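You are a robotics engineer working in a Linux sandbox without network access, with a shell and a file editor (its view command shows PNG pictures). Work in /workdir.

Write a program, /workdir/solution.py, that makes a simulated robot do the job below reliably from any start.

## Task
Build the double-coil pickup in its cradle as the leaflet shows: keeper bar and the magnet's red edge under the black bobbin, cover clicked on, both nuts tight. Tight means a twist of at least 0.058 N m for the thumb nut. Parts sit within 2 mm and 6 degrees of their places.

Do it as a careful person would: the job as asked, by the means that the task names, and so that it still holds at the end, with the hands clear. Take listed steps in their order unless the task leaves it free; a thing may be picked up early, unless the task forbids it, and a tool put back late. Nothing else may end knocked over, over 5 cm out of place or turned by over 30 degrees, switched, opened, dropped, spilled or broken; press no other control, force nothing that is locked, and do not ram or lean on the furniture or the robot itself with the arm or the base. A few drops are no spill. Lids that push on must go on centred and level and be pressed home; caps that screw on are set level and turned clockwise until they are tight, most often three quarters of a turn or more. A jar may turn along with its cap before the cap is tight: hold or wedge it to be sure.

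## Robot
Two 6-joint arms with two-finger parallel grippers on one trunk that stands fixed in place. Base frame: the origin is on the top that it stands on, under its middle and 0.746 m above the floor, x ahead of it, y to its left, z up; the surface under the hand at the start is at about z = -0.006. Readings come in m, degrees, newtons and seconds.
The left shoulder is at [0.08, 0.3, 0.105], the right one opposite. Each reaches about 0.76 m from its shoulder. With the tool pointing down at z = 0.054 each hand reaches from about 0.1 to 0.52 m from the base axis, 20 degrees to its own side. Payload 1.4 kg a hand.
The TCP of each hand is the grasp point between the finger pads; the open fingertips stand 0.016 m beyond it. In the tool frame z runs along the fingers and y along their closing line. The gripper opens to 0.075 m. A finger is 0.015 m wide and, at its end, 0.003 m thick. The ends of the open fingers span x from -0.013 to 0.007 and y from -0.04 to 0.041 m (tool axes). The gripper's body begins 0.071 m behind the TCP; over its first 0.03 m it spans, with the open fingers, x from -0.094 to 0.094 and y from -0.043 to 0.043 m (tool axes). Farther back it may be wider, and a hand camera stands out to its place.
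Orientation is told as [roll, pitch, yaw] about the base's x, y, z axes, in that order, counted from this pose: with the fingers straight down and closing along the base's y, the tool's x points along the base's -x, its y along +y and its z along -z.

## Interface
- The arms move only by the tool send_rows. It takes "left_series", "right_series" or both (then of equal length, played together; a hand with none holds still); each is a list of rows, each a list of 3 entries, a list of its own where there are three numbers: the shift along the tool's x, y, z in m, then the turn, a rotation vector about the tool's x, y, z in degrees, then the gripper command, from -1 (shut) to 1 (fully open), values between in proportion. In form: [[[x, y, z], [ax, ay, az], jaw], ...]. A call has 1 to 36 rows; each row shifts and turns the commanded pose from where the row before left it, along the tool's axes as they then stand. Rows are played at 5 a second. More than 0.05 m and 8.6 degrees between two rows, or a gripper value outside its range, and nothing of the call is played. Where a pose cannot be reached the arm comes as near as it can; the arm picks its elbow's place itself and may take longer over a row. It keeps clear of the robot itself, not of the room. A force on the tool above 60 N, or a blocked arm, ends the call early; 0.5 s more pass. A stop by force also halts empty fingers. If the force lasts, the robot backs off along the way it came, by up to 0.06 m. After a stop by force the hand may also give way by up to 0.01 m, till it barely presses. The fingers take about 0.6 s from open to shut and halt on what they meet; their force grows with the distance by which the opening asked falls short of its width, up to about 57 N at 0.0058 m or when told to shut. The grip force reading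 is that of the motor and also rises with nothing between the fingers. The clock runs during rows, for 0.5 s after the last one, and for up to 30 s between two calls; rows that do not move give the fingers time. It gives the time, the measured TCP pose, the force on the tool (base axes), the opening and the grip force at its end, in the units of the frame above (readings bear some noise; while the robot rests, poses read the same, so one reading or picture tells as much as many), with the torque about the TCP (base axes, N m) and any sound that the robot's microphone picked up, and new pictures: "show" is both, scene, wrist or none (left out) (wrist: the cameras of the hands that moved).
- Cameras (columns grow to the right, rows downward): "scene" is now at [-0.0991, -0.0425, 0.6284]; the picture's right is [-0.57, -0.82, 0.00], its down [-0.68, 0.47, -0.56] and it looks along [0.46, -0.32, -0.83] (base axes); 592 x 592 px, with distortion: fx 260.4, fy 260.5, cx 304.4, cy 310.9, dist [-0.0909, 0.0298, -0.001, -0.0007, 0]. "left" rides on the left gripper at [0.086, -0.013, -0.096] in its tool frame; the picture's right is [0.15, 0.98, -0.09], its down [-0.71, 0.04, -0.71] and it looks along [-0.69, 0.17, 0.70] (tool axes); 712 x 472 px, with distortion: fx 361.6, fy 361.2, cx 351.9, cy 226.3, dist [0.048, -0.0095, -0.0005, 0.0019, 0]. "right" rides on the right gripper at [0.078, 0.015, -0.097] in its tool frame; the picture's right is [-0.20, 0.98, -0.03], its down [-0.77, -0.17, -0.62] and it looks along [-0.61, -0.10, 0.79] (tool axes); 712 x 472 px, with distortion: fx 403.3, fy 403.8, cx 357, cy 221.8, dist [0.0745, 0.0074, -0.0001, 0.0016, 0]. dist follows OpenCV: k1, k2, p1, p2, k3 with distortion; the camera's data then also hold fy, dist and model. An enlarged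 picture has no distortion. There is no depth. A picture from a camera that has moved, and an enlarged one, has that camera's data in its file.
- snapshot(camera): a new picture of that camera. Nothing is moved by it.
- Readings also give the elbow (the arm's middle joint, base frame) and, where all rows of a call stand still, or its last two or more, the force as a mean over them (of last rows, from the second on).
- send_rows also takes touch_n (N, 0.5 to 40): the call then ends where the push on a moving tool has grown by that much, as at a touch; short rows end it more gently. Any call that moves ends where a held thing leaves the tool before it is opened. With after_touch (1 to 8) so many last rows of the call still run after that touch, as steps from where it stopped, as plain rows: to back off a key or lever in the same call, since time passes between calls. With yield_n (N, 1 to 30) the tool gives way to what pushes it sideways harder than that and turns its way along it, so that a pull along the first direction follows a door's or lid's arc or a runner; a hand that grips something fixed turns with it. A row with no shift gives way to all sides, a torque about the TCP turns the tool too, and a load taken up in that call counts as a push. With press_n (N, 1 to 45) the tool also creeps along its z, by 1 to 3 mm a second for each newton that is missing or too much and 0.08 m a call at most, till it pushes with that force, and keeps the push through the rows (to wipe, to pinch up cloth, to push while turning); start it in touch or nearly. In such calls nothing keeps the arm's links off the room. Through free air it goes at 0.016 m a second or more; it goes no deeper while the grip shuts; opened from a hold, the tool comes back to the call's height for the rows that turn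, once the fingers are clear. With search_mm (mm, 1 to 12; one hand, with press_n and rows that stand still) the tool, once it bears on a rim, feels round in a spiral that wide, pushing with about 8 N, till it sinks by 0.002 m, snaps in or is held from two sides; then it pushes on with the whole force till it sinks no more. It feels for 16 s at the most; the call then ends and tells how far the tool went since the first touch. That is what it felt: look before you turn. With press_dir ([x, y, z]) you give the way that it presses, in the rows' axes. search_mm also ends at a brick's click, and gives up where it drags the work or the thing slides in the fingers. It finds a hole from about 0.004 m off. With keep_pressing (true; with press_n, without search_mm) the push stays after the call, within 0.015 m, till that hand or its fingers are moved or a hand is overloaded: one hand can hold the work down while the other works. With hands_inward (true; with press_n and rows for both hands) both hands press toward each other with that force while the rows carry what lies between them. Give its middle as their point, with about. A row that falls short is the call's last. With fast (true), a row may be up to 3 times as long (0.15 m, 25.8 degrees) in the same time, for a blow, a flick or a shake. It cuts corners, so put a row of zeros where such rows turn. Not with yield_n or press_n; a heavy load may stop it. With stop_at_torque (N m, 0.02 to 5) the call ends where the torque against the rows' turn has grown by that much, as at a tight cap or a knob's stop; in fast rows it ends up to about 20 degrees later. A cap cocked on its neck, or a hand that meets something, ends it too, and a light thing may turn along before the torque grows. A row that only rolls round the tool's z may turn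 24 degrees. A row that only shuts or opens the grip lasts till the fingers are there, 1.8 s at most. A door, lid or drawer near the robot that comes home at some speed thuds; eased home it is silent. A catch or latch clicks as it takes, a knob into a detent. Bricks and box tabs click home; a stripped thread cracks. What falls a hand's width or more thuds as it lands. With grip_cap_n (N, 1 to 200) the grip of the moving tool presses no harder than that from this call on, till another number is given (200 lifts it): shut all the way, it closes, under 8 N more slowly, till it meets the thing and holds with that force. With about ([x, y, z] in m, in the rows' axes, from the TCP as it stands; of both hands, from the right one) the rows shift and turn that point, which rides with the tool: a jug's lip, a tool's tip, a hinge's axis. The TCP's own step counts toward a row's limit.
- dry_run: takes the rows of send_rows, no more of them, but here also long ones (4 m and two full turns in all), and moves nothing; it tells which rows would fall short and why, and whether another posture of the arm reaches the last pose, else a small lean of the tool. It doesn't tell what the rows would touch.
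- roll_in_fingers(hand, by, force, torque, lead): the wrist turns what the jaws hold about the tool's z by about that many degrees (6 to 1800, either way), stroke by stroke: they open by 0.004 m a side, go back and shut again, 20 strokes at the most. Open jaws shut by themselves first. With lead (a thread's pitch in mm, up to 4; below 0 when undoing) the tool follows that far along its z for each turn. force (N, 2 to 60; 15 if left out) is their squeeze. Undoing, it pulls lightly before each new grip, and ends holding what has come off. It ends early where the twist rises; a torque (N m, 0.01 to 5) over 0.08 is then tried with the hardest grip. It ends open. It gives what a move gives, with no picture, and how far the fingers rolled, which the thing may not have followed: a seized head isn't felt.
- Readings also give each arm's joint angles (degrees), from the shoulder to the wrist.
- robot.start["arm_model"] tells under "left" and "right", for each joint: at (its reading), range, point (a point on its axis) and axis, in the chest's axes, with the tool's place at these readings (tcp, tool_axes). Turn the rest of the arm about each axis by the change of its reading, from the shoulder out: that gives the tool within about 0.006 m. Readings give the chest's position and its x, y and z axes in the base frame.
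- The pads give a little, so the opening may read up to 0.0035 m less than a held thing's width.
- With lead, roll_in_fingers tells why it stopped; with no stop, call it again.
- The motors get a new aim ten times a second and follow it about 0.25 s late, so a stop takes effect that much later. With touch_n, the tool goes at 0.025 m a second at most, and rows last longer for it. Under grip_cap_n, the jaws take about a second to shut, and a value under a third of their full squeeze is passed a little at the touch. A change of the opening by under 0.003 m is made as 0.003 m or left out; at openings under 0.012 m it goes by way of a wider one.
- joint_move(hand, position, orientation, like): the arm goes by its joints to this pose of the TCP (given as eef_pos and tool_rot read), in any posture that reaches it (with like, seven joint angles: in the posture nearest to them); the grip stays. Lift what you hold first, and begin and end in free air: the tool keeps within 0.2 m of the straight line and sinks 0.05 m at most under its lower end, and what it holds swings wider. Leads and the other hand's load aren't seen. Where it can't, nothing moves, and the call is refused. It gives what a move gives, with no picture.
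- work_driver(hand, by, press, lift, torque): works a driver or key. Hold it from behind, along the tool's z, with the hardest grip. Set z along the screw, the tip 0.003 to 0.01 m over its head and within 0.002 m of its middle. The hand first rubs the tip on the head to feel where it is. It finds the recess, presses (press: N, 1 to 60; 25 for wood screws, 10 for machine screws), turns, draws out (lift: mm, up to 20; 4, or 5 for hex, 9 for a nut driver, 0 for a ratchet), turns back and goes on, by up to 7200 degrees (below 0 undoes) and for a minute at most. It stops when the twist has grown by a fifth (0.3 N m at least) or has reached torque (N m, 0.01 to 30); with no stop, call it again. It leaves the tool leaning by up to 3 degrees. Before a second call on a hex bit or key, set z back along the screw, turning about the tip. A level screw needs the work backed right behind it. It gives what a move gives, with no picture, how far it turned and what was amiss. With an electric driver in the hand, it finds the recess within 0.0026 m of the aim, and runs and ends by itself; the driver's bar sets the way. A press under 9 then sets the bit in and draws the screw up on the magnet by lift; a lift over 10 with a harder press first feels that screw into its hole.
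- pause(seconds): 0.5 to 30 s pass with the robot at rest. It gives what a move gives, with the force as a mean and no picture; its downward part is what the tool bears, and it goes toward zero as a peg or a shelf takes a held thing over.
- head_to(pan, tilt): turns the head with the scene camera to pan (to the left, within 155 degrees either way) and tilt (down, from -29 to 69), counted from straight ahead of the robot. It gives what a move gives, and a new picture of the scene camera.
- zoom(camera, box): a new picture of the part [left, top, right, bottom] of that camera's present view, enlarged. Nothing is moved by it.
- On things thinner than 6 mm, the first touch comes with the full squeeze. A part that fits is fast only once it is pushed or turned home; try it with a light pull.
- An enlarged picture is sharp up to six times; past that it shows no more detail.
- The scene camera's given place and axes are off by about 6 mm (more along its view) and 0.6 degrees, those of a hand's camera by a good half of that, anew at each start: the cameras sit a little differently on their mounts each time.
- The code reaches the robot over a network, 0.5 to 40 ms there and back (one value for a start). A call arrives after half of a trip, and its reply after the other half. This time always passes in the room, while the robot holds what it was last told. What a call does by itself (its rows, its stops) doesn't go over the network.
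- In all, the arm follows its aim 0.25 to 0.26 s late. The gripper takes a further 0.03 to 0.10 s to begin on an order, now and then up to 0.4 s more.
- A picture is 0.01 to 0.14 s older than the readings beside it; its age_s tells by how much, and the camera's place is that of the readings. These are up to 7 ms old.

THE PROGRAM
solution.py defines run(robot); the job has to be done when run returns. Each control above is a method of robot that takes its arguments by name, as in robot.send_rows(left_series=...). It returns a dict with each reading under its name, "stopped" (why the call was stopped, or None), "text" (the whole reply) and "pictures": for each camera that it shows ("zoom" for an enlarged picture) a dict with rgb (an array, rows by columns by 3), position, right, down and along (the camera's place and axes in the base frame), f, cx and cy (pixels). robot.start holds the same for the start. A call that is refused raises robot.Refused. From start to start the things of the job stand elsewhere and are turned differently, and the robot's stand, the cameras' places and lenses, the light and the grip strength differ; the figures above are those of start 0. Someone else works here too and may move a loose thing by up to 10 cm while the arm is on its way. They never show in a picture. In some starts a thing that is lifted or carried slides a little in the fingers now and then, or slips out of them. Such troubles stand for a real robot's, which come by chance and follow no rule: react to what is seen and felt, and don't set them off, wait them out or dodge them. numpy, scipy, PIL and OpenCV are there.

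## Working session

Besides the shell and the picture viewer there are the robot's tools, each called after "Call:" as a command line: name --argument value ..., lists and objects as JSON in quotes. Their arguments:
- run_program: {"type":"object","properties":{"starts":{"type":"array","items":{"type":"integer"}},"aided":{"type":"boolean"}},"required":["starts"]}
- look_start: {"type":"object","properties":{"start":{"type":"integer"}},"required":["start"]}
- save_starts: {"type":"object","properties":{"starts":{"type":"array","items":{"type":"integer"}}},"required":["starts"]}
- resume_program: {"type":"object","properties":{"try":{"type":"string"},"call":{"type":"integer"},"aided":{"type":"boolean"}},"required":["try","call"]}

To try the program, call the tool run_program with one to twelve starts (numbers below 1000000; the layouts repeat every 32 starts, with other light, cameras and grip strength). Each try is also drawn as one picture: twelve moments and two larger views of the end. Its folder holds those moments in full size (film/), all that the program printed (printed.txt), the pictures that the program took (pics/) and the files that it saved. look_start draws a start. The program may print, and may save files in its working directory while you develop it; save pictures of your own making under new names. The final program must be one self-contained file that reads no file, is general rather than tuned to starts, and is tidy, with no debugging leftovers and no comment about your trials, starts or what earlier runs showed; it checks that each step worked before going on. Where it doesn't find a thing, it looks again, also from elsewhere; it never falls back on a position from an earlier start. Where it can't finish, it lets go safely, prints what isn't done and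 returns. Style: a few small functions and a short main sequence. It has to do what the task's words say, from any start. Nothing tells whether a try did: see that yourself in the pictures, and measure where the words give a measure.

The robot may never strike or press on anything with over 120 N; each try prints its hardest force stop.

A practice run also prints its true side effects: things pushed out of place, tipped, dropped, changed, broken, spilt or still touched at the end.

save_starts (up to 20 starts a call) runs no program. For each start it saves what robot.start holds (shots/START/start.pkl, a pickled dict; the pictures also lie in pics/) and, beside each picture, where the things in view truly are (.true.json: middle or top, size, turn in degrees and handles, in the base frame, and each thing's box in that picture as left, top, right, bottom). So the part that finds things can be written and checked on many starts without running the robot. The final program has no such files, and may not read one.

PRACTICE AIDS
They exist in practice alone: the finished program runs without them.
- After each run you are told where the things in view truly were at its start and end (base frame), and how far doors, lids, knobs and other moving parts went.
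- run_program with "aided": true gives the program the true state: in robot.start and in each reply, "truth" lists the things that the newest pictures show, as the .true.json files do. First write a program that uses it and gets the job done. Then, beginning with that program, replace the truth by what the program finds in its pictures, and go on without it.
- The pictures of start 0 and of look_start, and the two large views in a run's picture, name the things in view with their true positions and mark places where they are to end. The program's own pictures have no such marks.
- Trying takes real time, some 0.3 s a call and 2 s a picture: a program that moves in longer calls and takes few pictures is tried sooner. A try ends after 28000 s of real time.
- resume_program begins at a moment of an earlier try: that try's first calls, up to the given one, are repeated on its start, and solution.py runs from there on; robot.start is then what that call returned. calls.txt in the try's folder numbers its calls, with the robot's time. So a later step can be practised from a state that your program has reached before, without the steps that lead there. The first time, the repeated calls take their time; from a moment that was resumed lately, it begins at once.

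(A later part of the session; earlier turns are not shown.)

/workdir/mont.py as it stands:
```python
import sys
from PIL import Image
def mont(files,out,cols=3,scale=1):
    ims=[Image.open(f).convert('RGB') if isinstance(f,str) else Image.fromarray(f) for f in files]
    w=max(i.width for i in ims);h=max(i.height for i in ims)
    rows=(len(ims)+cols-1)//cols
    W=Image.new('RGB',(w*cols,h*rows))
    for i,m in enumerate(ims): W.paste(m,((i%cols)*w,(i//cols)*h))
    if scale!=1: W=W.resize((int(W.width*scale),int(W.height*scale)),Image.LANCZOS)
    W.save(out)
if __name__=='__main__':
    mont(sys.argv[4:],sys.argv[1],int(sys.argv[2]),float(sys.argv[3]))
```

```bash
cd /workdir && cat src/f_bench.py
```

```text
# ---------------------------------------------------------------- what stands where

class Bench:
    """The cradle's pose, the fixed things round it, and the poses of the loose and the seated parts."""

    def __init__(self, cradle, facing):
        self.cradle, self.facing, self.neighbours = cradle, facing, []
        self.loose, self.seated, self.mistaken, self.colours = {}, {}, {}, {}

    def spot(self, x=0.0, y=0.0, z=0.0, yaw=0.0):
        """A pose given at nominal size in the cradle's frame."""
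        return self.cradle @ shift(*np.array([x, y, z]) * Shape.scale) @ turn(z=yaw)

    def find_neighbours(self, view):
        table = self.spot(z=TABLE)
        board, scale = best_size(view, NEXT_BOARD, table @ shift(-590), [1.5, 1.5, 0.1, 0.01, 0.01, 0.1])
        leaflet = locate(view, LEAFLET_CORNER, table @ shift(-210, 160), [55, 22, 0.1, 0.1, 0.1, 6], 3, 3000)
        robot = locate(view, ROBOT_PLATES, shift(z=table[2, 3]), [10, 10, 3, 0.1, 0.1, 0.7], 3, 1500)
        DBG.log('neighbours', robot.share, six_of(robot.T).round(), board.share, scale, leaflet.share, six_of(inv(table) @ leaflet.T))  #D
        self.neighbours = [(NEXT_BOARD.resized(scale), board.T), (LEAFLET, leaflet.T), (BIN_AND_SHIRTS, table),
                           (LEAFLET, table @ shift(-817, 150)), (ROBOT_FEET, robot.T)]

    def built(self):
        return Group([(BASE, np.eye(4))] + [(part.shape, inv(self.cradle) @ T) for part, T in self.seated.items()])

    def solids(self, but=None):
        parts = [(part.shape, T) for part, T in {**self.loose, **self.seated}.items() if part is not but]
        fixed = [(TABLE_TOP, self.spot(z=TABLE)), (WORK_BOARD, self.cradle), (UNDER_PLATE, self.cradle)]
        return Group(fixed + self.neighbours + parts)

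    def follow_board(self, view):
        """Note where the work board stands now, with all that is on it."""
        spread = [3, 3, 0.01, 0.001, 0.001, 2]
        fit = locate(view, WORK_BOARD, self.cradle, spread)
        if fit.share < 0.5:
            leads = scan(view, CRADLE, [turn(z=yaw) for yaw in range(-135, -44, 5)], self.cradle[2, 3])
            fit = best([fit] + [locate(view, WORK_BOARD, T, spread) for T in leads[:4]])
        change = six_of(inv(self.cradle) @ fit.T) * [1, 1, 0, 0, 0, 1]
        DBG.log('board now', fit.share, change)  #D
        if fit.share > 0.4 and norm(change) > 1:
            way = self.cradle @ offset(change) @ inv(self.cradle)
            for parts in (self.loose, self.seated):
                parts.update({part: way @ T for part, T in parts.items() if not self.beyond_board(T)})
            self.cradle = way @ self.cradle

    def beyond_board(self, T):
        return norm(np.maximum(np.abs((inv(self.cradle) @ T)[:2, 3]) / Shape.scale - (280, 100), 0))

    def on_rest(self, part, T, camera):
        rests = [self.spot(x, y, RESTS) for x, y in part.rests]
        apart = [norm(gap(rest, along_sight(T, camera, rest[2, 3]))[:3]) for rest in rests]
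        return tilt_of(T) < 5 and min(apart, default=99) < 3 + part.size[0] / 8

    def on_guides(self, part, T):
        at = inv(self.spot(*part.at, max(part.entry - 1, part.seat + 4.5))) @ T
        in_line = part.round or abs(wrap(yaw_of(at), 180)) < 6
        return norm(at[:2, 3]) < 5 and at[2, 3] < 0 and tilt_of(T) < 20 and in_line

    def resting(self, part, T, camera):
        """Pose T, slid along a camera's line of sight as far down as the part can lie in full view."""
        if self.on_rest(part, T, camera):
            return along_sight(T, camera, self.spot(z=RESTS)[2, 3])
        solids, rims = self.solids(part), part.shape.points(inv(part.middle))[::3]
        body = carry(part.middle, np.vstack([rims, rims * [1, 1, 0.3]]))
        for height in self.spot(z=TABLE)[2, 3] + np.arange(-2, 70, 0.5):
            points = carry(along_sight(T, camera, height), body)
            if solids.clearance(points).min() > -2 and solids.hides(points, camera[:3, 3], -2).mean() < 0.25:
                return along_sight(T, camera, height + 1.75)
        return T

    def colour(self, view, part, T):
        """The colour along the part's nearest edge, or the magnet's red one, balanced by the board's wood."""
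        length, width, height = np.array(part.size) * Shape.scale
        lines = [carry(T, np.linspace((-0.3 * length, y, z), (0.3 * length, y, z), 15))
                 for y in (width / 2 - 1.4, 1.4 - width / 2) for z in (height - 0.6, 0.6)]
        line = lines[0] if part is BAR_MAGNET else min(lines, key=lambda points: norm(points[7] - view.camera[:3, 3]))
        board = carry(self.spot(z=BOARD), [(x, y, 0) for x in range(-255, 256, 10) for y in range(-85, 86, 10)])
        board = board[view.sees(board) & ~self.solids().hides(board + [0, 0, 2], view.camera[:3, 3], 1)]
        wood = np.median(sample(view.rgb, view.project(board)), axis=0) if len(board) > 12 else WOOD
        rgb = np.median(sample(view.rgb, view.project(line)), axis=0) * WOOD / np.maximum(wood, 1)
        return cv2.cvtColor(np.float32([[rgb / max(255, rgb.max())]]), cv2.COLOR_RGB2Lab)[0, 0]

    def flat_under(self, part, T):
        """Whether the ground is all of one height under a part."""
        places = part.shape.points(T)[::7, None] * [1, 1, 0]
        column = carry(shift(z=self.cradle[2, 3]), [(0, 0, z) for z in range(-20, 25, 3)])
        return np.ptp(np.sum(self.solids(part).clearance(places + column) < 0, axis=1)) == 0

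    def identify(self, view, part, guess, reach):
        """The part's pose near a guess; the other way round only if the picture clearly tells so."""
        def twin(T):
            return T @ part.middle @ turn(*part.twin) @ inv(part.middle)

        def evidence(one):
            expected = norm(gap(guess, one.T)[3:]) < 90 and abs(fit.count - other.count) < 20
            return (one.share - 0.35 + 0.1 * expected) * one.count * (1 + part.tint(*self.colour(view, part, one.T)))

        guesses = (guess, twin(guess)) if part.twin else (guess,)
        fit = best(outline(view, part, T, reach, self.flat_under(part, guess)) for T in guesses)
        if part.twin is None:
            return fit
        other = refine(view, part.shape, twin(fit.T), [0.5, 0.5, 0.5, 0.2, 0.2, 0.2])
        DBG.log('twins', part.name, *[x for f in (fit, other) for x in (int(tilt_of(f.T)), f.share, f.count, evidence(f))])  #D
        return max(fit, other, key=evidence)

    def leads(self, view, part):
        """Likely poses of a part in an overhead view: on the rests, level elsewhere, then on its side or tipped."""
        yield from (self.spot(x, y, RESTS, yaw) for yaw in (0, -12, 12, -24, 24) for x, y in part.rests)
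        yaws = [turn(z=yaw) for yaw in range(0, 180, 6)]
        level = yaws[:1] if part.round else yaws
        tips = [turn(*carry(turn(z=yaw_of(self.cradle) + way), (20, 0, 0))) for way in range(0, 360, 90)]
        on_side = [yaw @ turn(x=face) for face in part.faces[1:2] for yaw in yaws]
        for k, attitudes in enumerate(filter(None, (level, on_side, [tip @ yaw for tip in tips for yaw in level]))):
            if (part.shape, k) not in view.leads:
                view.leads[part.shape, k] = scan(view, part.shape, [T @ inv(part.middle) for T in attitudes],
                                                 (self.spot(z=BOARD) @ part.middle)[2, 3])
            yield from view.leads[part.shape, k][:14]

    def search(self, view, part):
        """Look for a part all over an overhead view, and note where it lies."""
        others = [T for other, T in {**self.loose, **self.seated}.items() if other.shape is part.shape or other.round]
        taken = [(T @ part.middle)[:3, 3] for T in others + self.mistaken.get(part, [])]
        fits = [Fit(None, 0.55)]
        k = -1  #D
        for lead in self.leads(view, part):
            k += 1  #D
            rough = locate(view, part.shape, lead, [3, 3, 2, 3, 3, 4], 1)
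            if rough.share > 0.4 and (part is BAR_MAGNET or part.tint(*self.colour(view, part, rough.T))):
                fit = self.identify(view, part, self.resting(part, rough.T, view.camera), 2)
                apart = [norm(along_sight(fit.T @ part.middle, view.camera, at[2])[:3, 3] - at) for at in taken]
                DBG.log('  lead', k, rough.share, fit.share, fit.count, six_of(inv(self.cradle) @ fit.T).round(), self.colour(view, part, fit.T).round())  #D
                if part.tint(*self.colour(view, part, fit.T)) and min(apart, default=99) > 7:
                    on_rest = fit.share > 0.6 and self.on_rest(part, fit.T, view.camera)
                    doubt = 0.5 * np.mean(~view.sees(part.shape.points(fit.T))) + self.beyond_board(fit.T) / 2000
                    fits.append(replace(fit, share=fit.share + 0.2 * on_rest - doubt))
                    if fits[-1].share > 0.8:
                        break
        if best(fits).T is not None:
            self.colours[part] = self.colour(view, part, best(fits).T)
            self.loose[part] = self.resting(part, best(fits).T, view.camera)
            DBG.log('FOUND', part.name, k, np.array([f.share for f in fits[1:]]), six_of(inv(self.cradle) @ self.loose[part]).round(), self.colour(view, part, self.loose[part]).round())  #D

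    def tell_bars_apart(self):
        """Of the two like bars, the yellower one is the maple spacer."""
        if self.colours[KEEPER][2] > self.colours[SPACER][2]:
            self.loose[KEEPER], self.loose[SPACER] = self.loose[SPACER], self.loose[KEEPER]

    def doubt(self, part):
        self.mistaken.setdefault(part, []).append(self.loose.pop(part))

    def free_spots(self, part):
        """Poses on the board or the table with flat, free room for the part and the fingers."""
        solids, radius = self.solids(part), part.size[0] / 2 + 8
        disc = np.array([(x, y, 0) for x in np.linspace(-1, 1, 21) for y in np.linspace(-1, 1, 21)])
        disc = disc[norm(disc) <= 1]
        spots = [self.spot(x, y, BOARD if y > -100 else TABLE)
                 for x in range(-220, 221, 20) for y in range(-220, 61, 20)]
        return [T for T in spots if solids.clearance(carry(T, disc * (radius + 12) + [0, 0, 4])).min() > 3
                and solids.clearance(carry(T, disc * radius - [0, 0, 1])).max() < 0]


# ---------------------------------------------------------------- ways to take a part

class Hold:
    """One arm's grip on a part: `pose` is the hand's in the part's frame."""

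    def __init__(self, bench, arm, part, attitude):
        self.bench, self.arm, self.part, self.solids = bench, arm, part, bench.solids(part)
        points = part.shape.points(inv(part.middle @ attitude))
        _, y, z = points[np.abs(points[:, 0]) < (9 if part.round else 5)].T
        top = min(z[side * y > np.max(side * y) - 0.15].max() for side in BOTH)
        self.square = attitude[2, 2] > 0.999 and (part.round or abs(attitude[1, 1]) > 0.999)
        tips = (part.hold - part.size[2] / 2) * Shape.scale if self.square else top - 7.5
        self.pose = part.middle @ attitude @ shift(z=tips)
        self.slack = max(0.0, top - min(3.4, part.size[2] - 0.8) - tips)
        self.width, self.spare = np.ptp(y), 10.0
        eye = (inv(part.middle) @ self.pose @ arm.camera)[:3, 3]
        self.handicap = (arm.side == "left") + 0.2 * (abs(eye[2]) < 0.22 * norm(eye))
        self.seat = self.way_to_fit() if self.square and arm.side == "right" else None

    def cost(self, T):
        """How awkward the hold is for the arm with the part at T."""
        hand = T @ self.pose
        lean = tilt_of(hand) / (39 if self.arm.side == "right" else 28)
        room = self.arm.room(hand, self.solids) if lean < 1 else -np.inf
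        angles = self.arm.posture(hand @ shift(z=22), 3) if np.isfinite(room) else None
        if angles is None:
            return np.inf
        return 1 + 0.5 * lean ** 2 + (angles[5] / 250) ** 2 + 200 / (room + 10) ** 2 + self.handicap

    def adapt(self, T):
        """Shift the grip, and narrow the opening, till the fingers have room; tells at what cost."""
        cost = self.cost(T)
        if cost == np.inf:
            return cost
        options = [(0.1 * z + 0.1 * abs(x) + (10 - spare) ** 2 / 20, x, z, spare) for spare in (10, 7, 4)
                   for x in ((0,) if self.part.round else (0, -3, 3)) for z in np.linspace(0, self.slack, 5)]
        for extra, x, z, spare in sorted(options):
            skin = Fingers(min(WIDE_OPEN, self.width + spare)).skin
            if self.solids.clearance(carry(T @ self.pose @ shift(x, 0, z), skin)).min() > -0.3:
                self.pose, self.spare = self.pose @ shift(x, 0, z), spare
                return cost + extra
        return np.inf

    def above(self, T, opening, least):
        """The hand's pose on its way down to the part, as low as fingers so wide open have room."""
        hands = [T @ self.pose @ shift(z=z) for z in range(least, 60, 3)]
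        skin = Fingers(opening).skin
        return next((hand for hand in hands if self.solids.clearance(carry(hand, skin)).min() > 4), hands[-1])

    def way_to_fit(self):
        """The part's frame on the cradle if it can be fitted with this hold, else None."""
        for yaw in (90,) if self.part.round else (self.bench.facing, self.bench.facing + 180):
            turned = wrap(yaw - yaw_of(self.pose))
            in_reach = self.arm.posture(self.bench.spot(*self.part.at, SCREW_TOP, yaw), 4) is not None
            if in_reach and (self.part is not BAR_MAGNET or abs(turned) < 90):
                return self.bench.spot(*self.part.at, yaw=turned)
        return None


def holds_of(bench, arms, part):
    """All holds that the fingers can span, save those that would wedge them between the work's screws."""
    across = [turn(x=-face) @ lean for face in part.faces
              for lean in [turn(y=angle) for angle in (0, -18, 18, -36, 36)] + [turn(x=14), turn(x=-14)]]
    by_the_ends = [turn(x=-angle) @ turn(z=90) for angle in range(0, max(part.faces) + 1, 18)]
    all_round = [turn(z=angle) for angle in (30, 60, 120, 150) if part.round]
    holds = [Hold(bench, arm, part, attitude @ turn(z=way))
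             for arm in arms for attitude in across + by_the_ends + all_round for way in (0, 180)]
    widest = 55 if norm(gap(bench.cradle, bench.loose[part])[:2]) < 25 else WIDE_OPEN - 1.5
    return [hold for hold in holds if hold.width < widest]


def lay_downs(part, spot):
    """Pairs of the pose in which the part is let go on a spot, and the one into which it falls."""
    def on_spot(yaw, roll):
        T = turn(z=yaw) @ turn(x=roll) @ inv(part.middle)
        return spot @ shift(z=-part.shape.points(T)[:, 2].min()) @ T

    tipping = np.degrees(np.arctan2(*part.size[1:]))
    return [(on_spot(yaw, face + short), on_spot(yaw, face)) for yaw in range(0, 360, 30) for face in part.faces
            for short in (0, 18, 36) if face + short <= max(part.faces) and short < 0.66 * abs(face - tipping)]


def plan(bench, arms, part, tried):
    """The next hold, and where to lay the part down with it if it has to be turned or handed on first."""
    T, plain = bench.loose[part], holds_of(bench, arms, part)
    holds = [copy.copy(hold) for hold in plain]
    first = np.array([hold.adapt(T) + 1.5 * tried[k] for k, hold in enumerate(holds)])
    left = np.array([np.inf if hold.seat is None else 0.0 for hold in holds])
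    if np.min(first + left) < np.min(first) + 2.5:
        return holds, np.argmin(first + left), None
    start = holds[np.argmin(first)].arm
    spots = sorted(bench.free_spots(part), key=lambda spot: abs(arms[0].distance(spot) - 300)
                   + 2 * max(0, start.distance(spot) - 380) + 0.2 * norm(gap(spot, T)[:3]))
    while spots and np.isfinite(first).any():
        pairs, remaining = lay_downs(part, spots[0]), left
        spots = [spot for spot in spots if norm(gap(spot, spots[0])[:3]) > 45]
        put = np.array([[hold.cost(a) + norm(gap(a, b)[3:]) / 100 for hold in holds] for a, b in pairs])
        take = np.array([[copy.copy(hold).adapt(b) for hold in plain] for _, b in pairs])
        for _ in range(3):
            onward = put + np.min(take + remaining, axis=1, keepdims=True)
            remaining = np.minimum(remaining, onward.min(axis=0))
        k = np.argmin(first + onward.min(axis=0))
        if np.isfinite(first[k] + onward[:, k].min()):
            return holds, k, pairs[np.argmin(onward[:, k])]
    return holds, None, None
```

```bash
cd /workdir && cat build.py; ls; ls src; cat e.py 2>/dev/null || cat src/e.py; cat dev.py | head -60; cat Q L M
```

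```text
import sys,glob
src='\n\n\n'.join(open(f).read().strip('\n') for f in sorted(glob.glob('/workdir/src/*.py')))+'\n'
if sys.argv[1]=='final':
    src=''.join(l for l in src.splitlines(True) if not l.rstrip().endswith('#D')).rstrip()+'\n'
else:
    src+=open('/workdir/dbg.py').read()+''.join(open(f).read() for f in sys.argv[2:])
compile(src,'solution.py','exec');open('/workdir/solution.py','w').write(src);print(len(src.splitlines()),'lines')
L
M
P
Q
S
T2
build.py
check.py
check2.py
dbg.py
dev.py
e.py
e_back.py
e_collect.py
e_fault.py
e_fric.py
e_guard.py
e_hard.py
e_probe.py
e_round.py
exp_lib.py
lint.py
m1.py
m2.py
m3.py
m4.py
m5.py
m6.py
mont.py
pics
runs
shots
solution.py
src
start0
sub.py
t1.py
t10.py
t11.py
t12.py
t13.py
t14.py
t2.py
t3.py
t4.py
t5.py
t6.py
t7.py
t8.py
t9.py
tmp
a_geometry.py
b_shapes.py
b_things.py
c_vision.py
d_arm.py
e_search.py
f_bench.py
g_job.py
h_build.py
i_run.py
_run=run
def run(robot):
    import traceback
    try:_run(DBG.start(robot))
    except Exception:DBG.log('CRASH',traceback.format_exc());print(traceback.format_exc()[-600:])
    DBG.log('spent',{k:round(v) for k,v in DBG.spent.items()},time.time()-DBG.t0)
import glob,pickle,time,sys,json
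for _f in sorted(glob.glob('/workdir/src/*.py')):
    exec(compile(open(_f).read(),_f,'exec'))
exec(open('/workdir/dbg.py').read())
from mont import mont
np.set_printoptions(suppress=True,linewidth=200,precision=2)
def draw(view,items,scale=1,crop=None):
    im=cv2.resize(view.rgb,None,fx=scale,fy=scale,interpolation=cv2.INTER_CUBIC)
    allp=[]
    for k,(shape,T) in enumerate(items):
        P,D=view.edges(shape,T)
        if not len(P): continue
        m=view.match(carry(T,P),D@T[:3,:3].T,0)
        px=(view.project(carry(T,P))+.5)*scale-.5;allp.append(px)
        for p,g in zip(px,m):
            cv2.circle(im,(int(round(p[0]*16)),int(round(p[1]*16))),12,(0,255,0) if g>.15 else (255,0,255),-1,cv2.LINE_AA,4)
    if crop and allp:
        a=np.vstack(allp);c=((a.min(0)+a.max(0))/2).astype(int);w,h=crop
        x=int(np.clip(c[0]-w//2,0,max(0,im.shape[1]-w)));y=int(np.clip(c[1]-h//2,0,max(0,im.shape[0]-h)))
        im=im[y:y+h,x:x+w]
    return np.ascontiguousarray(im)
def label(im,t):
    im=np.ascontiguousarray(im);cv2.putText(im,t,(3,14),0,.5,(0,0,0),3);cv2.putText(im,t,(3,14),0,.5,(255,255,0),1);return im
def bundle(make,par,free,views,Ts,its=6,reach=3,verbose=True):
    """fit model parameters and one pose per view"""
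    from scipy.spatial import cKDTree
    for it in range(its):
        sh=make(par);shs=[]
        for k in free:
            q=dict(par);q[k]+=0.002;shs.append(make(q))
        H=np.eye(len(free))*.3;g=np.zeros(len(free));keep=[];res=[]
        for i,v in enumerate(views):
            Ts[i]=T=refine(v,sh,Ts[i],[30]*6,reaches=(reach,)).T
            eye=carry(inv(T),v.camera[:3,3]);P,D=v.edges(sh,T)
            px,n=v.trace(carry(T,P),D@T[:3,:3].T)
            where,st=v.crossings(px,n,reach);tr=st/(st+3)/(1+(where/(.5*reach))**2)**2;pk=tr.argmax(1);r=where[np.arange(len(P)),pk];w=tr.max(1)
            J=np.stack([np.sum((v.project(carry(T@offset(s),P))-px)*n,1)/.01 for s in np.eye(6)*.01],1)
            Jp=[]
            for s2 in shs:
                P2,_=s2.edges(eye);d,j=cKDTree(P2).query(P)
                Jp.append(np.clip(np.where(d<1,np.sum((v.project(carry(T,P2[j]))-px)*n,1)/.002,0),-30,30))
            Jp=np.array(Jp).T
            A=(J.T*w)@J+np.eye(6)*1e-3;B=(J.T*w)@Jp
            H+=(Jp.T*w)@Jp-B.T@np.linalg.solve(A,B);g+=(Jp.T*w)@r-B.T@np.linalg.solve(A,(J.T*w)@r)
            keep.append((A,B,(J.T*w)@r));res.append(np.mean(np.abs(r)<.7))
        dx=np.linalg.solve(H,g)
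        for k,d in zip(free,dx):par[k]+=d
        for i,(A,B,b) in enumerate(keep):Ts[i]=Ts[i]@offset(np.linalg.solve(A,b-B@dx))
    if verbose: print({k:round(float(v),2) for k,v in par.items()},np.round(res,2))
    return par,Ts

def load(f):
    d=pickle.load(open(f,'rb'));C=d['camera'];Shape.scale=d['scale']
    v=View(dict(rgb=cv2.imdecode(d['png'],1),f=d['focal'][0],fy=d['focal'][1],cx=d['centre'][0],cy=d['centre'][1],right=C[:3,0],down=C[:3,1],along=C[:3,2],position=C[:3,3]/1000))
    v.blockers=[(globals()[s] if isinstance(s,str) else Fingers(s),T,m) for s,T,m in d['blockers'] if s is not None]
    if 'bench' in d:d['bench']=unbench(d['bench'])
    if 'part' in d:d['part']=BY[d['part']]
    return v,d
def scene(s,tag='A'):
    r=[r for r in sorted(glob.glob(f'/workdir/runs/*_start{s}')) if glob.glob(r+f'/dbg/*_{tag}.pkl')][0]
#!/bin/bash
# Q starts : mishaps and pecks
for s in "$@"; do echo == $s; /workdir/S $s "SLID|laid|TROUBLE|TEXT|CRASH|Error|pressed" 130 | grep -vE "heard: snap|pressed 4.* True|laid \[[-0-9.]* [-0-9.]* -?[0-3][. ]" | sed 's/TEXT send_rows //; s/; the commanded.*//; s/stopped in row.*: the held/held/'; /workdir/L $s SUNK | awk '{for(i=1;i<=NF;i++) if($i=="pecks") printf "%s ", $(i+1)}'; echo -n " inspect: "; /workdir/L $s INSPECT | sed -E 's/.*INSPECT [a-z ]+ 0?([0-9.]+) 0?([0-9.]+).*/\2/' | tr '\n' ' '; echo; echo -n "hover: "; /workdir/L $s "\] hover" | sed -E 's/.*hover [a-z ]+ 0?([0-9.]+) .*/\1/' | tr '\n' ' '; echo; done
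#!/bin/bash
# L start [grep pattern] : newest log of that start
R=$(ls -d /workdir/runs/*_start$1 | tail -1); grep -E "${2:-.}" $R/log.txt | grep -vE "  lead |twins" | sed 's/  */ /g; s/\[ /[/g; s/ \]/]/g' | cut -c1-${3:-220}
#!/bin/bash
R=$(ls -d /workdir/runs/*_start$1 | tail -1); awk -v a=$2 -v b=$3 '$1>=a && $1<=b' $R/moves.txt | sed 's/  */ /g; s/\[ /[/g; s/ \]/]/g; s/ r hand//; s/-0\. /0 /g; s/\. / /g; s/,//g'
```

```bash
cd /workdir && python3 build.py dev e.py
```

```text
1744 lines
```

Call:
run_program --starts '[225,221]'

```text
start 225: the program ran to its end; ended at 1450 s after 808 calls; force stops 0; side effects: none; picture: runs/055_start225/film.png
truly, at the start (base frame, m): maple spacer middle [0.177, -0.225, 0.017], turned -114.0 degrees; steel keeper bar middle [0.229, -0.234, 0.017], turned -75.0 degrees; bar magnet middle [0.287, -0.245, 0.017], turned 62.0 degrees; black bobbin middle [0.353, -0.119, 0.014], turned 69.0 degrees; cream bobbin middle [0.079, -0.101, 0.0], turned -164.0 degrees; mounting ring middle [0.145, -0.488, 0.017], turned 49.0 degrees; pickup cover middle [0.274, -0.47, 0.016], turned 178.0 degrees; brass control plate middle [0.41, 0.395, 0.015], turned -101.0 degrees; alloy jig middle [0.326, 0.22, 0.017], turned -101.0 degrees; control plate work board middle [0.326, 0.22, 0.008], turned -101.0 degrees; blue volume pot middle [0.313, 0.409, 0.029], turned -101.0 degrees; double-coil pickup leaflet middle [0.479, -0.473, 0.131], turned -102.0 degrees; toggle switch middle [0.326, 0.456, 0.032], turned -101.0 degrees; control plate leaflet middle [0.574, 0.17, 0.131], turned -101.0 degrees; pickup base plate middle [0.208, -0.358, 0.032], turned -101.0 degrees; humbucker work board middle [0.208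, -0.358, 0.01], turned -101.0 degrees
truly, at the end (base frame, m): black bobbin middle [0.217, -0.359, 0.035], turned 78.0 degrees; cream bobbin middle [0.2, -0.355, 0.035], turned -102.0 degrees; mounting ring middle [0.209, -0.358, 0.036], turned -102.0 degrees; pickup cover middle [0.208, -0.358, 0.034], turned -102.0 degrees; thumb nut middle [0.217, -0.317, 0.044], turned -106.0 degrees; thumb nut middle [0.2, -0.398, 0.044], turned -109.0 degrees; green tone pot middle [0.303, 0.361, 0.029], turned -101.0 degrees; blue volume pot middle [0.313, 0.409, 0.029], turned -101.0 degrees; toggle switch middle [0.326, 0.456, 0.032], turned -101.0 degrees; brass control plate middle [0.41, 0.395, 0.015], turned -101.0 degrees; alloy jig middle [0.326, 0.22, 0.017], turned -101.0 degrees; control plate work board middle [0.326, 0.22, 0.008], turned -101.0 degrees; folded red t-shirt middle [-0.018, -0.785, 0.024], turned -100.0 degrees; folded red t-shirt middle [0.0, -0.784, 0.003], turned -103.0 degrees; large ring nut middle [0.258, 0.099, 0.017], turned -101.0 degrees; small black ring nut middle [0.248, 0.051, 0.017], turned -101.0 degrees

start 221: the program ran to its end; ended at 1483 s after 866 calls; force stops 0; side effects: none; picture: runs/055_start221/film.png
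truly, at the start (base frame, m): maple spacer middle [0.269, -0.064, 0.015], turned -64.0 degrees; steel keeper bar middle [0.217, -0.057, 0.015], turned -101.0 degrees; bar magnet middle [0.322, -0.053, 0.015], turned -94.0 degrees; black bobbin middle [0.21, 0.054, 0.012], turned 154.0 degrees; cream bobbin middle [0.392, 0.086, 0.006], turned 126.0 degrees; mounting ring middle [0.238, -0.323, 0.016], turned 119.0 degrees; pickup cover middle [0.163, -0.206, 0.009], turned -89.0 degrees; thumb nut middle [0.301, -0.423, 0.018], turned -73.0 degrees; thumb nut middle [0.345, -0.423, 0.018], turned 174.0 degrees; black dome knob middle [0.32, 0.226, 0.024], turned -88.0 degrees; control plate leaflet middle [0.522, 0.407, 0.131], turned -89.0 degrees; cream dome knob middle [0.322, 0.169, 0.024], turned -88.0 degrees; pickup base plate middle [0.276, -0.187, 0.031], turned -89.0 degrees; alloy jig middle [0.272, 0.4, 0.017], turned -88.0 degrees; double-coil pickup leaflet middle [0.56, -0.189, 0.131], turned -90.0 degrees; large ring nut middle [0.231, 0.254, 0.018], turned -88.0 degrees
truly, at the end (base frame, m): black bobbin middle [0.286, -0.187, 0.034], turned -90.0 degrees; cream bobbin middle [0.267, -0.187, 0.034], turned 90.0 degrees; mounting ring middle [0.277, -0.187, 0.035], turned -90.0 degrees; pickup cover middle [0.276, -0.187, 0.033], turned 90.0 degrees; thumb nut middle [0.276, -0.145, 0.043], turned -131.0 degrees; thumb nut middle [0.276, -0.229, 0.043], turned 61.0 degrees; alloy jig middle [0.272, 0.4, 0.017], turned -88.0 degrees; control plate work board middle [0.272, 0.4, 0.007], turned -88.0 degrees; large ring nut middle [0.231, 0.254, 0.018], turned -88.0 degrees; black dome knob middle [0.32, 0.226, 0.024], turned -88.0 degrees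; small black ring nut middle [0.233, 0.2, 0.018], turned -88.0 degrees; brass control plate middle [0.316, 0.608, 0.016], turned -88.0 degrees; cream dome knob middle [0.322, 0.169, 0.024], turned -88.0 degrees; control plate leaflet middle [0.522, 0.407, 0.131], turned -89.0 degrees; small silver ring nut middle [0.235, 0.147, 0.018], turned -88.0 degrees; folded red t-shirt middle [0.146, -0.653, 0.022], turned -88.0 degrees
```

```bash
cd /workdir && cp tmp/final_v3.py solution.py; ./L 225 "sleeve|ground|TROUBLE|cradle" 200 | head -40; echo; ./L 221 "cover|TROUBLE|TEXT|gripped" 200 | sed -n 1,60p
```

```text
[12 10s] cradle 0.7 0.98 [207.03 -362.33 17.1 -0.5 -0.06 -101.61]
[42 71s] FOUND left sleeve 1 [1.06] [236. -21. -3. -0. -0. -0.] [40. 51. 42.]
[331 579s] PLAN left sleeve 0 right [0. 0. 7. 0. 0. 0.] spare 10 lean 0.01 None
[334 589s] hover left sleeve 0.94 [0.8 -1.1 1.2 0.1 -0. 0.7] tilt 0.08
[336 592s] measure left sleeve 0.9 [-0.9 0.34 1.14 0.03 0.02 0.02] z -1.84
[347 609s] ground -0.16 1.51
[349 610s] measure left sleeve 0.88 [-1.1 0.56 1.16 0.03 0.04 0.01] z -1.82
[374 650s] SUNK left sleeve pecks 2 [-0.2 0.5 19.2 0. 0.1 -0.] -0.6
[378 653s] INSPECT left sleeve 0.83 0.85 156 [-0.2 -0.4 -0.4 -0.2 -0. -0.] [37. 54. 46.]
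[409 740s] FOUND right sleeve 0 [1.1] [236. -63. -3. 0. 0. -0.] [56. 72. 62.]
[409 740s] PLAN right sleeve 0 right [0. 0. 7. 0. 0. 0.] spare 10 lean 0.01 None
[412 745s] hover right sleeve 0.96 [0.9 -0.3 1. 0.1 -0. 0.3] tilt 0.09
[414 748s] measure right sleeve 0.9 [-0.82 -0.15 1.13 0.02 0.05 0.03] z -1.85
[425 765s] ground 0.03 2.94
[427 766s] measure right sleeve 0.91 [-0.57 0.03 1.32 0.02 0.08 0.01] z -1.66
[447 798s] SUNK right sleeve pecks 2 [-0.2 -0. 21.3 0. -0.2 0.] -1.68
[451 802s] INSPECT right sleeve 0.82 0.79 119 [-0.2 -0.3 1.4 0.9 -0.2 -0.] [43. 57. 49.]
[501 890s] ground -0.16 -0.01
[543 960s] ground -0.4 0.89

[4 10s] TEXT snapshot taken
[44 73s] FOUND cover 14 [0.8 0.41 0.82] [18. -110. -14. 3. -38. 176.] [82. 5. -6.]
[54 118s] gripped 4.3 5.42 [0. -0.65 -0.7 -0.19 0.06 -0.01] 0.54
[85 162s] gripped 4.3 5.42 [-0.33 0.12 -0.37 -0.02 0.09 0.14] -0.44
[120 212s] gripped 10.8 11.88 [-0.55 0.2 -0.67 0.14 0.19 -0.07] -0.61
[123 217s] gripped 10.8 11.88 [-0.84 0.51 0.4 0.14 0.19 -0.07] -0.11
[158 270s] gripped 16.6 17.4 [-0.28 -0.05 -0.27 -0. 0.1 0.] 0.96
[193 326s] gripped 16.2 17.4 [-0.62 -0.3 0.69 0.03 0.18 0.12] -0.59
[196 330s] gripped 16.2 17.4 [0.98 -0.75 -0.23 -0.32 0.05 0.31] 1.21
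[209 349s] PLAN cover 10 right [0. 2. 1. 14. 0. 0.] spare 10 lean 10.43 [-158. -158. -24. 0. 0. 150.]
[212 358s] hover cover 0.72 [0. 0.5 -0.3 -1.6 -0.7 -0.2] tilt 25.02
[214 361s] measure cover 0.85 [-0.13 0.09 0.57 -0.42 0.2 0.01] z -14.37
[236 396s] TROUBLE Trouble('the fingers do not get down to the cover')
[240 407s] TEXT snapshot taken
[248 407s] PLAN cover 10 right [0. 2. 1. 14. 0. 0.] spare 10 lean 11.02 [-158. -158. -24. 0. 0. 150.]
[252 426s] hover cover 0.72 [-0.2 0.1 -0.2 0.2 0.7 0.1] tilt 24.28
[254 428s] measure cover 0.84 [-0.33 -0.28 0.37 -0.72 0.34 -0.17] z -14.69
[276 464s] TROUBLE Trouble('the fingers do not get down to the cover')
[280 475s] TEXT snapshot taken
[288 475s] PLAN cover 10 right [0. 2. 2. 14. 0. 0.] spare 10 lean 10.28 [-158. -158. -24. 0. 0. 150.]
[292 494s] hover cover 0.76 [0.1 -0.2 0.7 -0.4 -1.1 -0.2] tilt 25.34
[294 497s] measure cover 0.81 [-0.32 -0.05 -0.01 -0.17 0.07 -0.16] z -14.39
[313 528s] TROUBLE Trouble('the fingers do not get down to the cover')
[317 538s] TEXT snapshot taken
[325 538s] PLAN cover 10 right [0. 2. -0. 14. 0. 0.] spare 10 lean 11.34 [-158. -158. -24. 0. 0. 150.]
[329 558s] hover cover 0.73 [-0. 0.2 -0.7 0.4 1.1 0.1] tilt 24.24
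[331 560s] measure cover 0.83 [-0.42 -0.29 0.57 -0.7 0.33 -0.1] z -14.58
[353 596s] TROUBLE Trouble('the fingers do not get down to the cover')
[357 606s] TEXT snapshot taken
[365 606s] PLAN cover 15 right [0. 0. 8. -0. -0. -90.] spare 10 lean 24.24 [-158. -158. -24. -0. -0. -120.]
[368 621s] hover cover 0.61 [-0.6 -0.3 -0.1 -0.7 0.4 0.] tilt 23.89
[370 624s] measure cover 0.66 [-0.26 -0.35 0.65 -0.11 -0.02 -0.26] z -14.65
[377 634s] gripped 69.1 69.69 [0.31 -0.41 -0.51 0.08 -0.05 -0.03] -1.08
[385 650s] PLAN cover 3 right [-1. 0. 10. -28. -0. 178.] spare 10 lean 18.0 [-158. -158. -24. 0. 0. -30.]
[388 662s] hover cover 0.73 [-2.5 -1.1 -0.4 -0.2 -0. 0.9] tilt 0.21
[390 665s] measure cover 0.61 [-0.27 0.09 0.19 0.01 0.08 0.07] z -24.2
[395 673s] gripped 38.9 39.48 [-0.29 -0.42 -0.39 -0.08 0.05 0.05] -0.15
[407 696s] PLAN cover 1 right [0. 0. 6. 0. 0. 180.] spare 10 lean 0.0 None
[410 700s] hover cover 0.72 [-0.6 0.4 -0. 0. 0.1 0.1] tilt 0.07
[412 702s] measure cover 0.8 [0.77 0.46 1.15 -0.03 -0.21 -0.03] z -22.87
[417 710s] gripped 38.9 39.48 [-0.33 -0.36 -0.67 -0.15 0.09 0.03] -0.14
[438 742s] SUNK cover pecks 2 [1.1 -1.4 20.4 -0.2 -0.1 0.] 5.18
[442 745s] INSPECT cover 0.79 0.87 388 [0.1 -0.2 1.8 0. -0.1 0.] [11. 0. 1.]
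[455 768s] TEXT send_rows heard: snap
[462 778s] INSPECT cover 0.8 0.81 388 [0.3 -0.1 1.2 -0. -0.2 0.2] [14. 1. -0.]
[484 812s] gripped 6.8 7.89 [-0.4 0.41 -0.5 -0.07 0.1 -0.08] -0.48
[523 869s] gripped 6.8 7.89 [-0.36 0.94 -0.38 0.05 -0.09 0.1] -0.66
[553 914s] gripped 48.6 49.29 [-0.08 -0.09 -0.37 -0.11 -0.05 0.19] -1.37
[593 978s] gripped 11.2 12.08 [0.23 -0.15 0.38 -0.03 0.04 0.13] -1.01
[638 1048s] gripped 11.2 12.09 [-0.07 0.3 -0.75 0.2 -0.05 -0.07] -0.1
```

```bash
cd /workdir && cat src/c_vision.py; sed -n 1,200p src/e_search.py
```

```text
# ---------------------------------------------------------------- pictures

def sample(image, pixels):
    flat = np.asarray(pixels, np.float32).reshape(-1, 2)
    padded = np.zeros((-(-len(flat) // 1024) * 1024, 2), np.float32)
    padded[:len(flat)] = flat
    values = cv2.remap(image, padded.reshape(-1, 1024, 2), None, cv2.INTER_LINEAR)
    return values.reshape(len(padded), -1)[:len(flat)].reshape(*np.shape(pixels)[:-1], -1)


def doubled(normals):
    """Unit vectors at twice the angle, which are the same for opposite normals."""
    x, y = normals[..., 0], normals[..., 1]
    return np.stack([x * x - y * y, 2 * x * y], axis=-1)


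def telling(directions):
    """Weights of a thing's edge points: ends, corners and holes tell more than its long edges."""
    weights = np.where(np.abs(directions[:, 0]) > 0.99, 1.0, 4.0)
    return weights / weights.sum()


class View:
    """A picture without distortion, its camera's pose, and what is known to stand in its way."""

    def __init__(self, picture):
        self.focal = np.array([picture["f"], picture.get("fy", picture["f"])])
        self.centre = np.array([picture["cx"], picture["cy"]])
        self.rgb = np.ascontiguousarray(picture["rgb"])
        self.size = np.array(self.rgb.shape[1::-1])
        if picture.get("dist") is not None:
            K = np.array([[self.focal[0], 0, self.centre[0]], [0, self.focal[1], self.centre[1]], [0, 0, 1]])
            maps = cv2.initUndistortRectifyMap(K, np.array(picture["dist"]), None, K, self.size, cv2.CV_32FC1)
            self.rgb = cv2.remap(self.rgb, *maps, cv2.INTER_CUBIC, borderMode=cv2.BORDER_REPLICATE)
        axes = Rotation.from_matrix(np.c_[picture["right"], picture["down"], picture["along"]]).as_matrix()
        self.camera = pose(np.array(picture["position"]) * 1000, axes)
        self.blockers, self.leads = [], {}
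        self.lab = cv2.cvtColor(cv2.GaussianBlur(self.rgb.astype(np.float32) / 255, (0, 0), 0.7), cv2.COLOR_RGB2Lab)
        gx, gy = (cv2.Scharr(self.lab, -1, dx, 1 - dx) / 32 for dx in (1, 0))
        xx, xy, yy = (np.sum(a * b, axis=2) for a, b in ((gx, gx), (gx, gy), (gy, gy)))
        floor = 1.2 ** 2 + 0.5 * cv2.GaussianBlur(xx + yy, (0, 0), 2)
        self.fields = {0: np.dstack([xx - yy, 2 * xy]) / (xx + yy + floor)[..., None]}

    def move(self, correction):
        self.camera = correction @ self.camera
        self.blockers = [(shape, correction @ T, margin) for shape, T, margin in self.blockers]

    def field(self, blur):
        """Edge strength as a vector at twice the angle of the edge's normal, spread by a blur."""
        if blur not in self.fields:
            self.fields[blur] = cv2.GaussianBlur(self.fields[0], (0, 0), blur) * np.float32(np.hypot(1, 0.7 * blur))
        return self.fields[blur]

    def project(self, points):
        seen = carry(inv(self.camera), points)
        return seen[..., :2] / np.maximum(seen[..., 2:], 1) * self.focal + self.centre

    def ground(self, pixel, height):
        ray = self.camera[:3, :3] @ np.r_[(pixel - self.centre) / self.focal, 1]
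        return self.camera[:3, 3] + ray * (height - self.camera[2, 3]) / ray[2]

    def sees(self, points):
        pixels = self.project(points)
        free = np.all((pixels > 4) & (pixels < self.size - 5), axis=-1)
        for shape, T, margin in self.blockers:
            back = inv(T)
            free &= ~shape.hides(carry(back, points), carry(back, self.camera[:3, 3]), margin)
        return free

    def edges(self, shape, T):
        points, directions = shape.edges(carry(inv(T), self.camera[:3, 3]))
        free = self.sees(carry(T, points))
        return points[free], directions[free]

    def trace(self, points, directions):
        """Pixels and unit normals of edges given in the camera's reference frame."""
        pixels = self.project(points)
        along = self.project(points + 0.1 * directions) - pixels
        return pixels, along[..., ::-1] * [-1, 1] / (norm(along)[..., None] + 1e-9)

    def match(self, points, directions, blur):
        """How well each edge point lies on a like edge of the picture, from -1 to 1."""
        pixels, normals = self.trace(points, directions)
        return np.einsum("...k,...k", sample(self.field(blur), pixels), doubled(normals))

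    def crossings(self, pixels, normals, reach):
        """Where the picture's edges cross each normal: distances and strengths."""
        steps = np.arange(-reach - 1, reach + 1.01, 0.5)
        line = pixels[:, None] + steps[:, None] * normals[:, None]
        beside = normals[:, None, ::-1] * [-1, 1]
        colours = np.mean([sample(self.lab, line + k * beside) for k in (-1.2, 0, 1.2)], axis=0)
        slope = norm(colours[:, 2:] - colours[:, :-2])
        before, here, after = slope[:, :-2], slope[:, 1:-1], slope[:, 2:]
        peak = (here > before) & (here >= after) & (here > 0.9)
        where = steps[2:-2] + 0.25 * (after - before) / np.maximum(2 * here - before - after, 1e-6)
        return np.where(peak, where, 99), np.where(peak, here, 0)


def explore(view, shape, T, spread, rounds, tries):
    """The best pose near T, found by drawing poses from a cloud that shrinks onto the best ones."""
    mean, cover = np.zeros(6), np.diag(np.square(spread, dtype=float))
    for blur in rounds:
        points, directions = view.edges(shape, T @ offset(mean))
        if len(points) < 8:
            break
        few = RANDOM.permutation(len(points))[:160]
        draws = np.vstack([mean, RANDOM.multivariate_normal(mean, cover, tries)])
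        axes = T[:3, :3] @ Rotation.from_rotvec(draws[:, 3:], degrees=True).as_matrix()
        axes = axes.transpose(0, 2, 1)
        matches = view.match(points[few] @ axes + carry(T, draws[:, None, :3]), directions[few] @ axes, blur)
        score = (matches.mean(1) + matches @ telling(directions[few])) / 2
        best = draws[np.argsort(0.002 * np.sum((draws / spread) ** 2, 1) - score)[:tries // 20]]
        mean = best[:3].mean(0)
        cover = 0.1 * cover + (best - mean).T @ (best - mean) / len(best)
    return T @ offset(mean)


@dataclass
class Fit:
    """A pose, the share of the model's visible edge points that the picture bears out, and their number."""

    T: np.ndarray
    share: float = 0.0
    count: int = 0


def best(fits):
    return max(fits, key=lambda fit: fit.share)


def refine(view, shape, T, spread, expected=None, reaches=(4, 3, 2, 2)):
    """Least squares on the distances to the picture's edges, held to the expected pose by a spread."""
    expected = T if expected is None else expected
    stiffness = np.diag(1 / np.square(spread, dtype=float))
    for reach in reaches:
        points, directions = view.edges(shape, T)
        if len(points) < 8:
            return Fit(T)
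        pixels, normals = view.trace(carry(T, points), directions @ T[:3, :3].T)
        where, strength = view.crossings(pixels, normals, reach)
        J = np.stack([np.sum((view.project(carry(T @ offset(step), points)) - pixels) * normals, 1) / 0.01
                      for step in np.eye(6) * 0.01], axis=1)
        away, step, rows = six_of(inv(expected) @ T), np.zeros(6), np.arange(len(points))
        for width in np.array([0.8, 0.5, 0.35, 0.3]) * reach:
            miss = where - (J @ step)[:, None]
            trust = strength / (strength + 3) / (1 + (miss / width) ** 2) ** 2
            pick = trust.argmax(1)
            weighted = J.T * trust[rows, pick]
            step = np.linalg.solve(weighted @ J + stiffness, weighted @ where[rows, pick] - stiffness @ away)
        T = T @ offset(step)
    near = np.abs(miss[rows, pick]) < 0.9
    alike = view.match(carry(T, points), directions @ T[:3, :3].T, 0) > 0.15
    return Fit(T, telling(directions) @ (near & alike), len(points))


def locate(view, shape, guess, spread, times=3, tries=400):
    """Fit a model that is expected at a pose, give or take a spread of shifts and turns."""
    spread = np.array(spread, float)
    pixels = spread[:3].max() * view.focal[0] / norm(guess[:3, 3] - view.camera[:3, 3])
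    rounds = [blur for blur in (16, 12, 8, 6, 4, 3, 2, 1.5, 1) if blur <= max(3, 0.5 * pixels)]
    return best(refine(view, shape, explore(view, shape, guess, spread, rounds, tries), spread / 2, guess)
                for _ in range(times))


def along_sight(T, camera, height):
    """Pose T, slid along a camera's line of sight to a given height."""
    ray = T[:3, 3] - camera[:3, 3]
    return shift(*ray * (height - T[2, 3]) / ray[2]) @ T


def frame(plain, camera, points, most):
    """The box of a camera's plain picture that holds the given points, enlarged `most` times at most."""
    size = np.array(plain["rgb"].shape[1::-1])
    seen = carry(inv(camera), points)
    rays = np.clip(seen[:, :2] / np.maximum(seen[:, 2:], 1), -1.3, 1.3)
    r2 = np.sum(rays ** 2, axis=1, keepdims=True)
    rays *= 1 + plain["dist"][0] * r2 + plain["dist"][1] * r2 ** 2
    pixels = np.clip(rays * plain["f"] + [plain["cx"], plain["cy"]], 0, size)
    half = size * np.clip(np.max(np.ptp(pixels, axis=0) / size), 1 / most, 1) / 2
    middle = np.clip((pixels.min(0) + pixels.max(0)) / 2, half, size - half)
    return [int(round(v)) for v in np.r_[middle - half, middle + half]]


# ---------------------------------------------------------------- searching

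def overhead(views, low, high, density=1.6):
    """Views from one viewpoint, joined into one that looks straight down on a stretch of the table."""
    eye = views[0].camera[:3, 3]
    axes = np.array([[0.0, -1, 0], [-1, 0, 0], [0, 0, -1]])
    f, (cy, cx) = density * eye[2], density * (np.array(high) - eye[:2])
    size = tuple(int(v) for v in density * (np.array(high) - low)[::-1])
    joined = None
    for view in views:
        K = np.array([[view.focal[0], 0, view.centre[0]], [0, view.focal[1], view.centre[1]], [0, 0, 1]])
        H = K @ view.camera[:3, :3].T @ axes @ np.linalg.inv([[f, 0, cx], [0, f, cy], [0, 0, 1]])
        layers = np.dstack([view.rgb, np.ones(view.rgb.shape[:2])]).astype(np.float32)
        warped = cv2.warpPerspective(layers, H, size, flags=cv2.INTER_LINEAR | cv2.WARP_INVERSE_MAP)
        rgb, inside = warped[..., :3], warped[..., 3] > 0.999
        if joined is None:
            joined = rgb
        elif inside.any():
            joined[inside] = rgb[inside] * joined[inside].mean(0) / rgb[inside].mean(0)
    return View(dict(rgb=np.clip(joined, 0, 255).astype(np.uint8), f=f, cx=cx, cy=cy, position=eye / 1000,
                     right=axes[0], down=axes[1], along=axes[2]))


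def scan(view, shape, attitudes, height):
    """Likely poses of a thing anywhere in an overhead view, best first, by correlating its edges."""
    cell, eye = 3, view.camera[:3, 3]
    field = (view.field(2) - 0.9 * cv2.GaussianBlur(view.field(2), (0, 0), 5))[::cell, ::cell]
    side, reach = int(view.focal[0] / cell / 3.2), int(0.7 * norm(shape.rims[:, :3]).max() + 8)
    field = np.pad(field, [(reach, reach + side)] * 2 + [(0, 0)])
    peaks = []
    for block in np.ndindex(*-(-view.size // (cell * side))):
        column, row = np.array(block) * side
        patch = field[row:row + side + 2 * reach, column:column + side + 2 * reach]
        middle = (np.array([column, row]) + side / 2) * cell
        scores = []
        for attitude in attitudes:
            T = shift(*view.ground(middle, height)) @ attitude
            points, directions = shape.edges(carry(inv(T), eye))
            pixels, normals = view.trace(carry(T, points), directions @ T[:3, :3].T)
            u, v = np.clip(np.rint((pixels - middle) / cell).astype(int) + reach, 0, 2 * reach).T
            template = np.zeros((2 * reach + 1, 2 * reach + 1, 2), np.float32)
            np.add.at(template, (v, u), doubled(normals) * telling(directions)[:, None])
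            scores.append(cv2.matchTemplate(patch, template, cv2.TM_CCORR))
        top, which = np.max(scores, axis=0), np.argmax(scores, axis=0)
        for v, u in np.argwhere((top == cv2.dilate(top, np.ones((5, 5)))) & (top > 0.04)):
            place = view.ground(np.array([column + u, row + v]) * cell, height)
            peaks.append((top[v, u], shift(*place) @ attitudes[which[v, u]]))
    poses = np.array([T for _, T in sorted(peaks, key=lambda peak: -peak[0])]).reshape(-1, 4, 4)
    return poses[view.sees(poses[:, :3, 3])]


def best_size(view, shape, guess, spread):
    """The fit of a thing whose size is known only to some percent, and its scale."""
    fits = [(locate(view, shape.resized(scale), guess, spread, 1), scale) for scale in np.arange(0.9, 1.11, 0.015)]
    return max(fits, key=lambda pair: pair[0].share)


def find_cradle(view):
    """The cradle's pose and the things' scale, supposing the table to be at its usual height."""
    attitudes = [turn(z=yaw) for yaw in range(-135, -44, 5)]
    guesses = [T for scale in (0.95, 1, 1.05) for T in scan(view, CRADLE.resized(scale), attitudes, 18)[:1]]
    fits = [best_size(view, WORK_BOARD, T, [2, 2, 2, 0.4, 0.4, 2]) for T in guesses]
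    return max(fits, key=lambda pair: pair[0].share)


def lying(part, T):
    """A level frame at the part's middle with x along it, and the face on which it about lies."""
    roll = np.degrees(np.arctan2(T[2, 1], T[2, 2]))
    face = min(part.faces, key=lambda angle: abs(wrap(roll - angle)))
    return shift(*(T @ part.middle)[:3, 3]) @ turn(z=yaw_of(T)), face


def outline(view, part, guess, reach, flat):
    """Fit a part within a reach of a guess: level, on another face, or tipped, which is unlikely on flat ground."""
    def fitted(T, face, slant, times, penalty):
        within = turn(x=face) @ inv(part.middle)
        fit = locate(view, Group([(part.shape, within)]), T, [reach, reach, 0.7 * reach, slant, slant, 5], times)
        return Fit(fit.T @ within, fit.share - penalty, fit.count)

    level, face = lying(part, guess)
    fits, unlikely = [fitted(level, face, 0.5, 3, 0)], 0.22 if flat or part.size[1] < 13 else 0.06
    if fits[0].share < 0.7:
        fits += [fitted(level, other, 0.5, 2, 0.03) for other in part.faces if abs(other - face) == 90]
    if best(fits).share + unlikely < 0.92:
        tips = [level @ turn(*carry(turn(z=way), (20, 0, 0))) for way in range(0, 360, 45)]
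        nearby = [T @ part.middle @ turn(x=-face) for T in (guess, fits[0].T)]
        fits += [fitted(T, face, 7, 1, unlikely) for T in nearby + tips]
    return best(fits)
```

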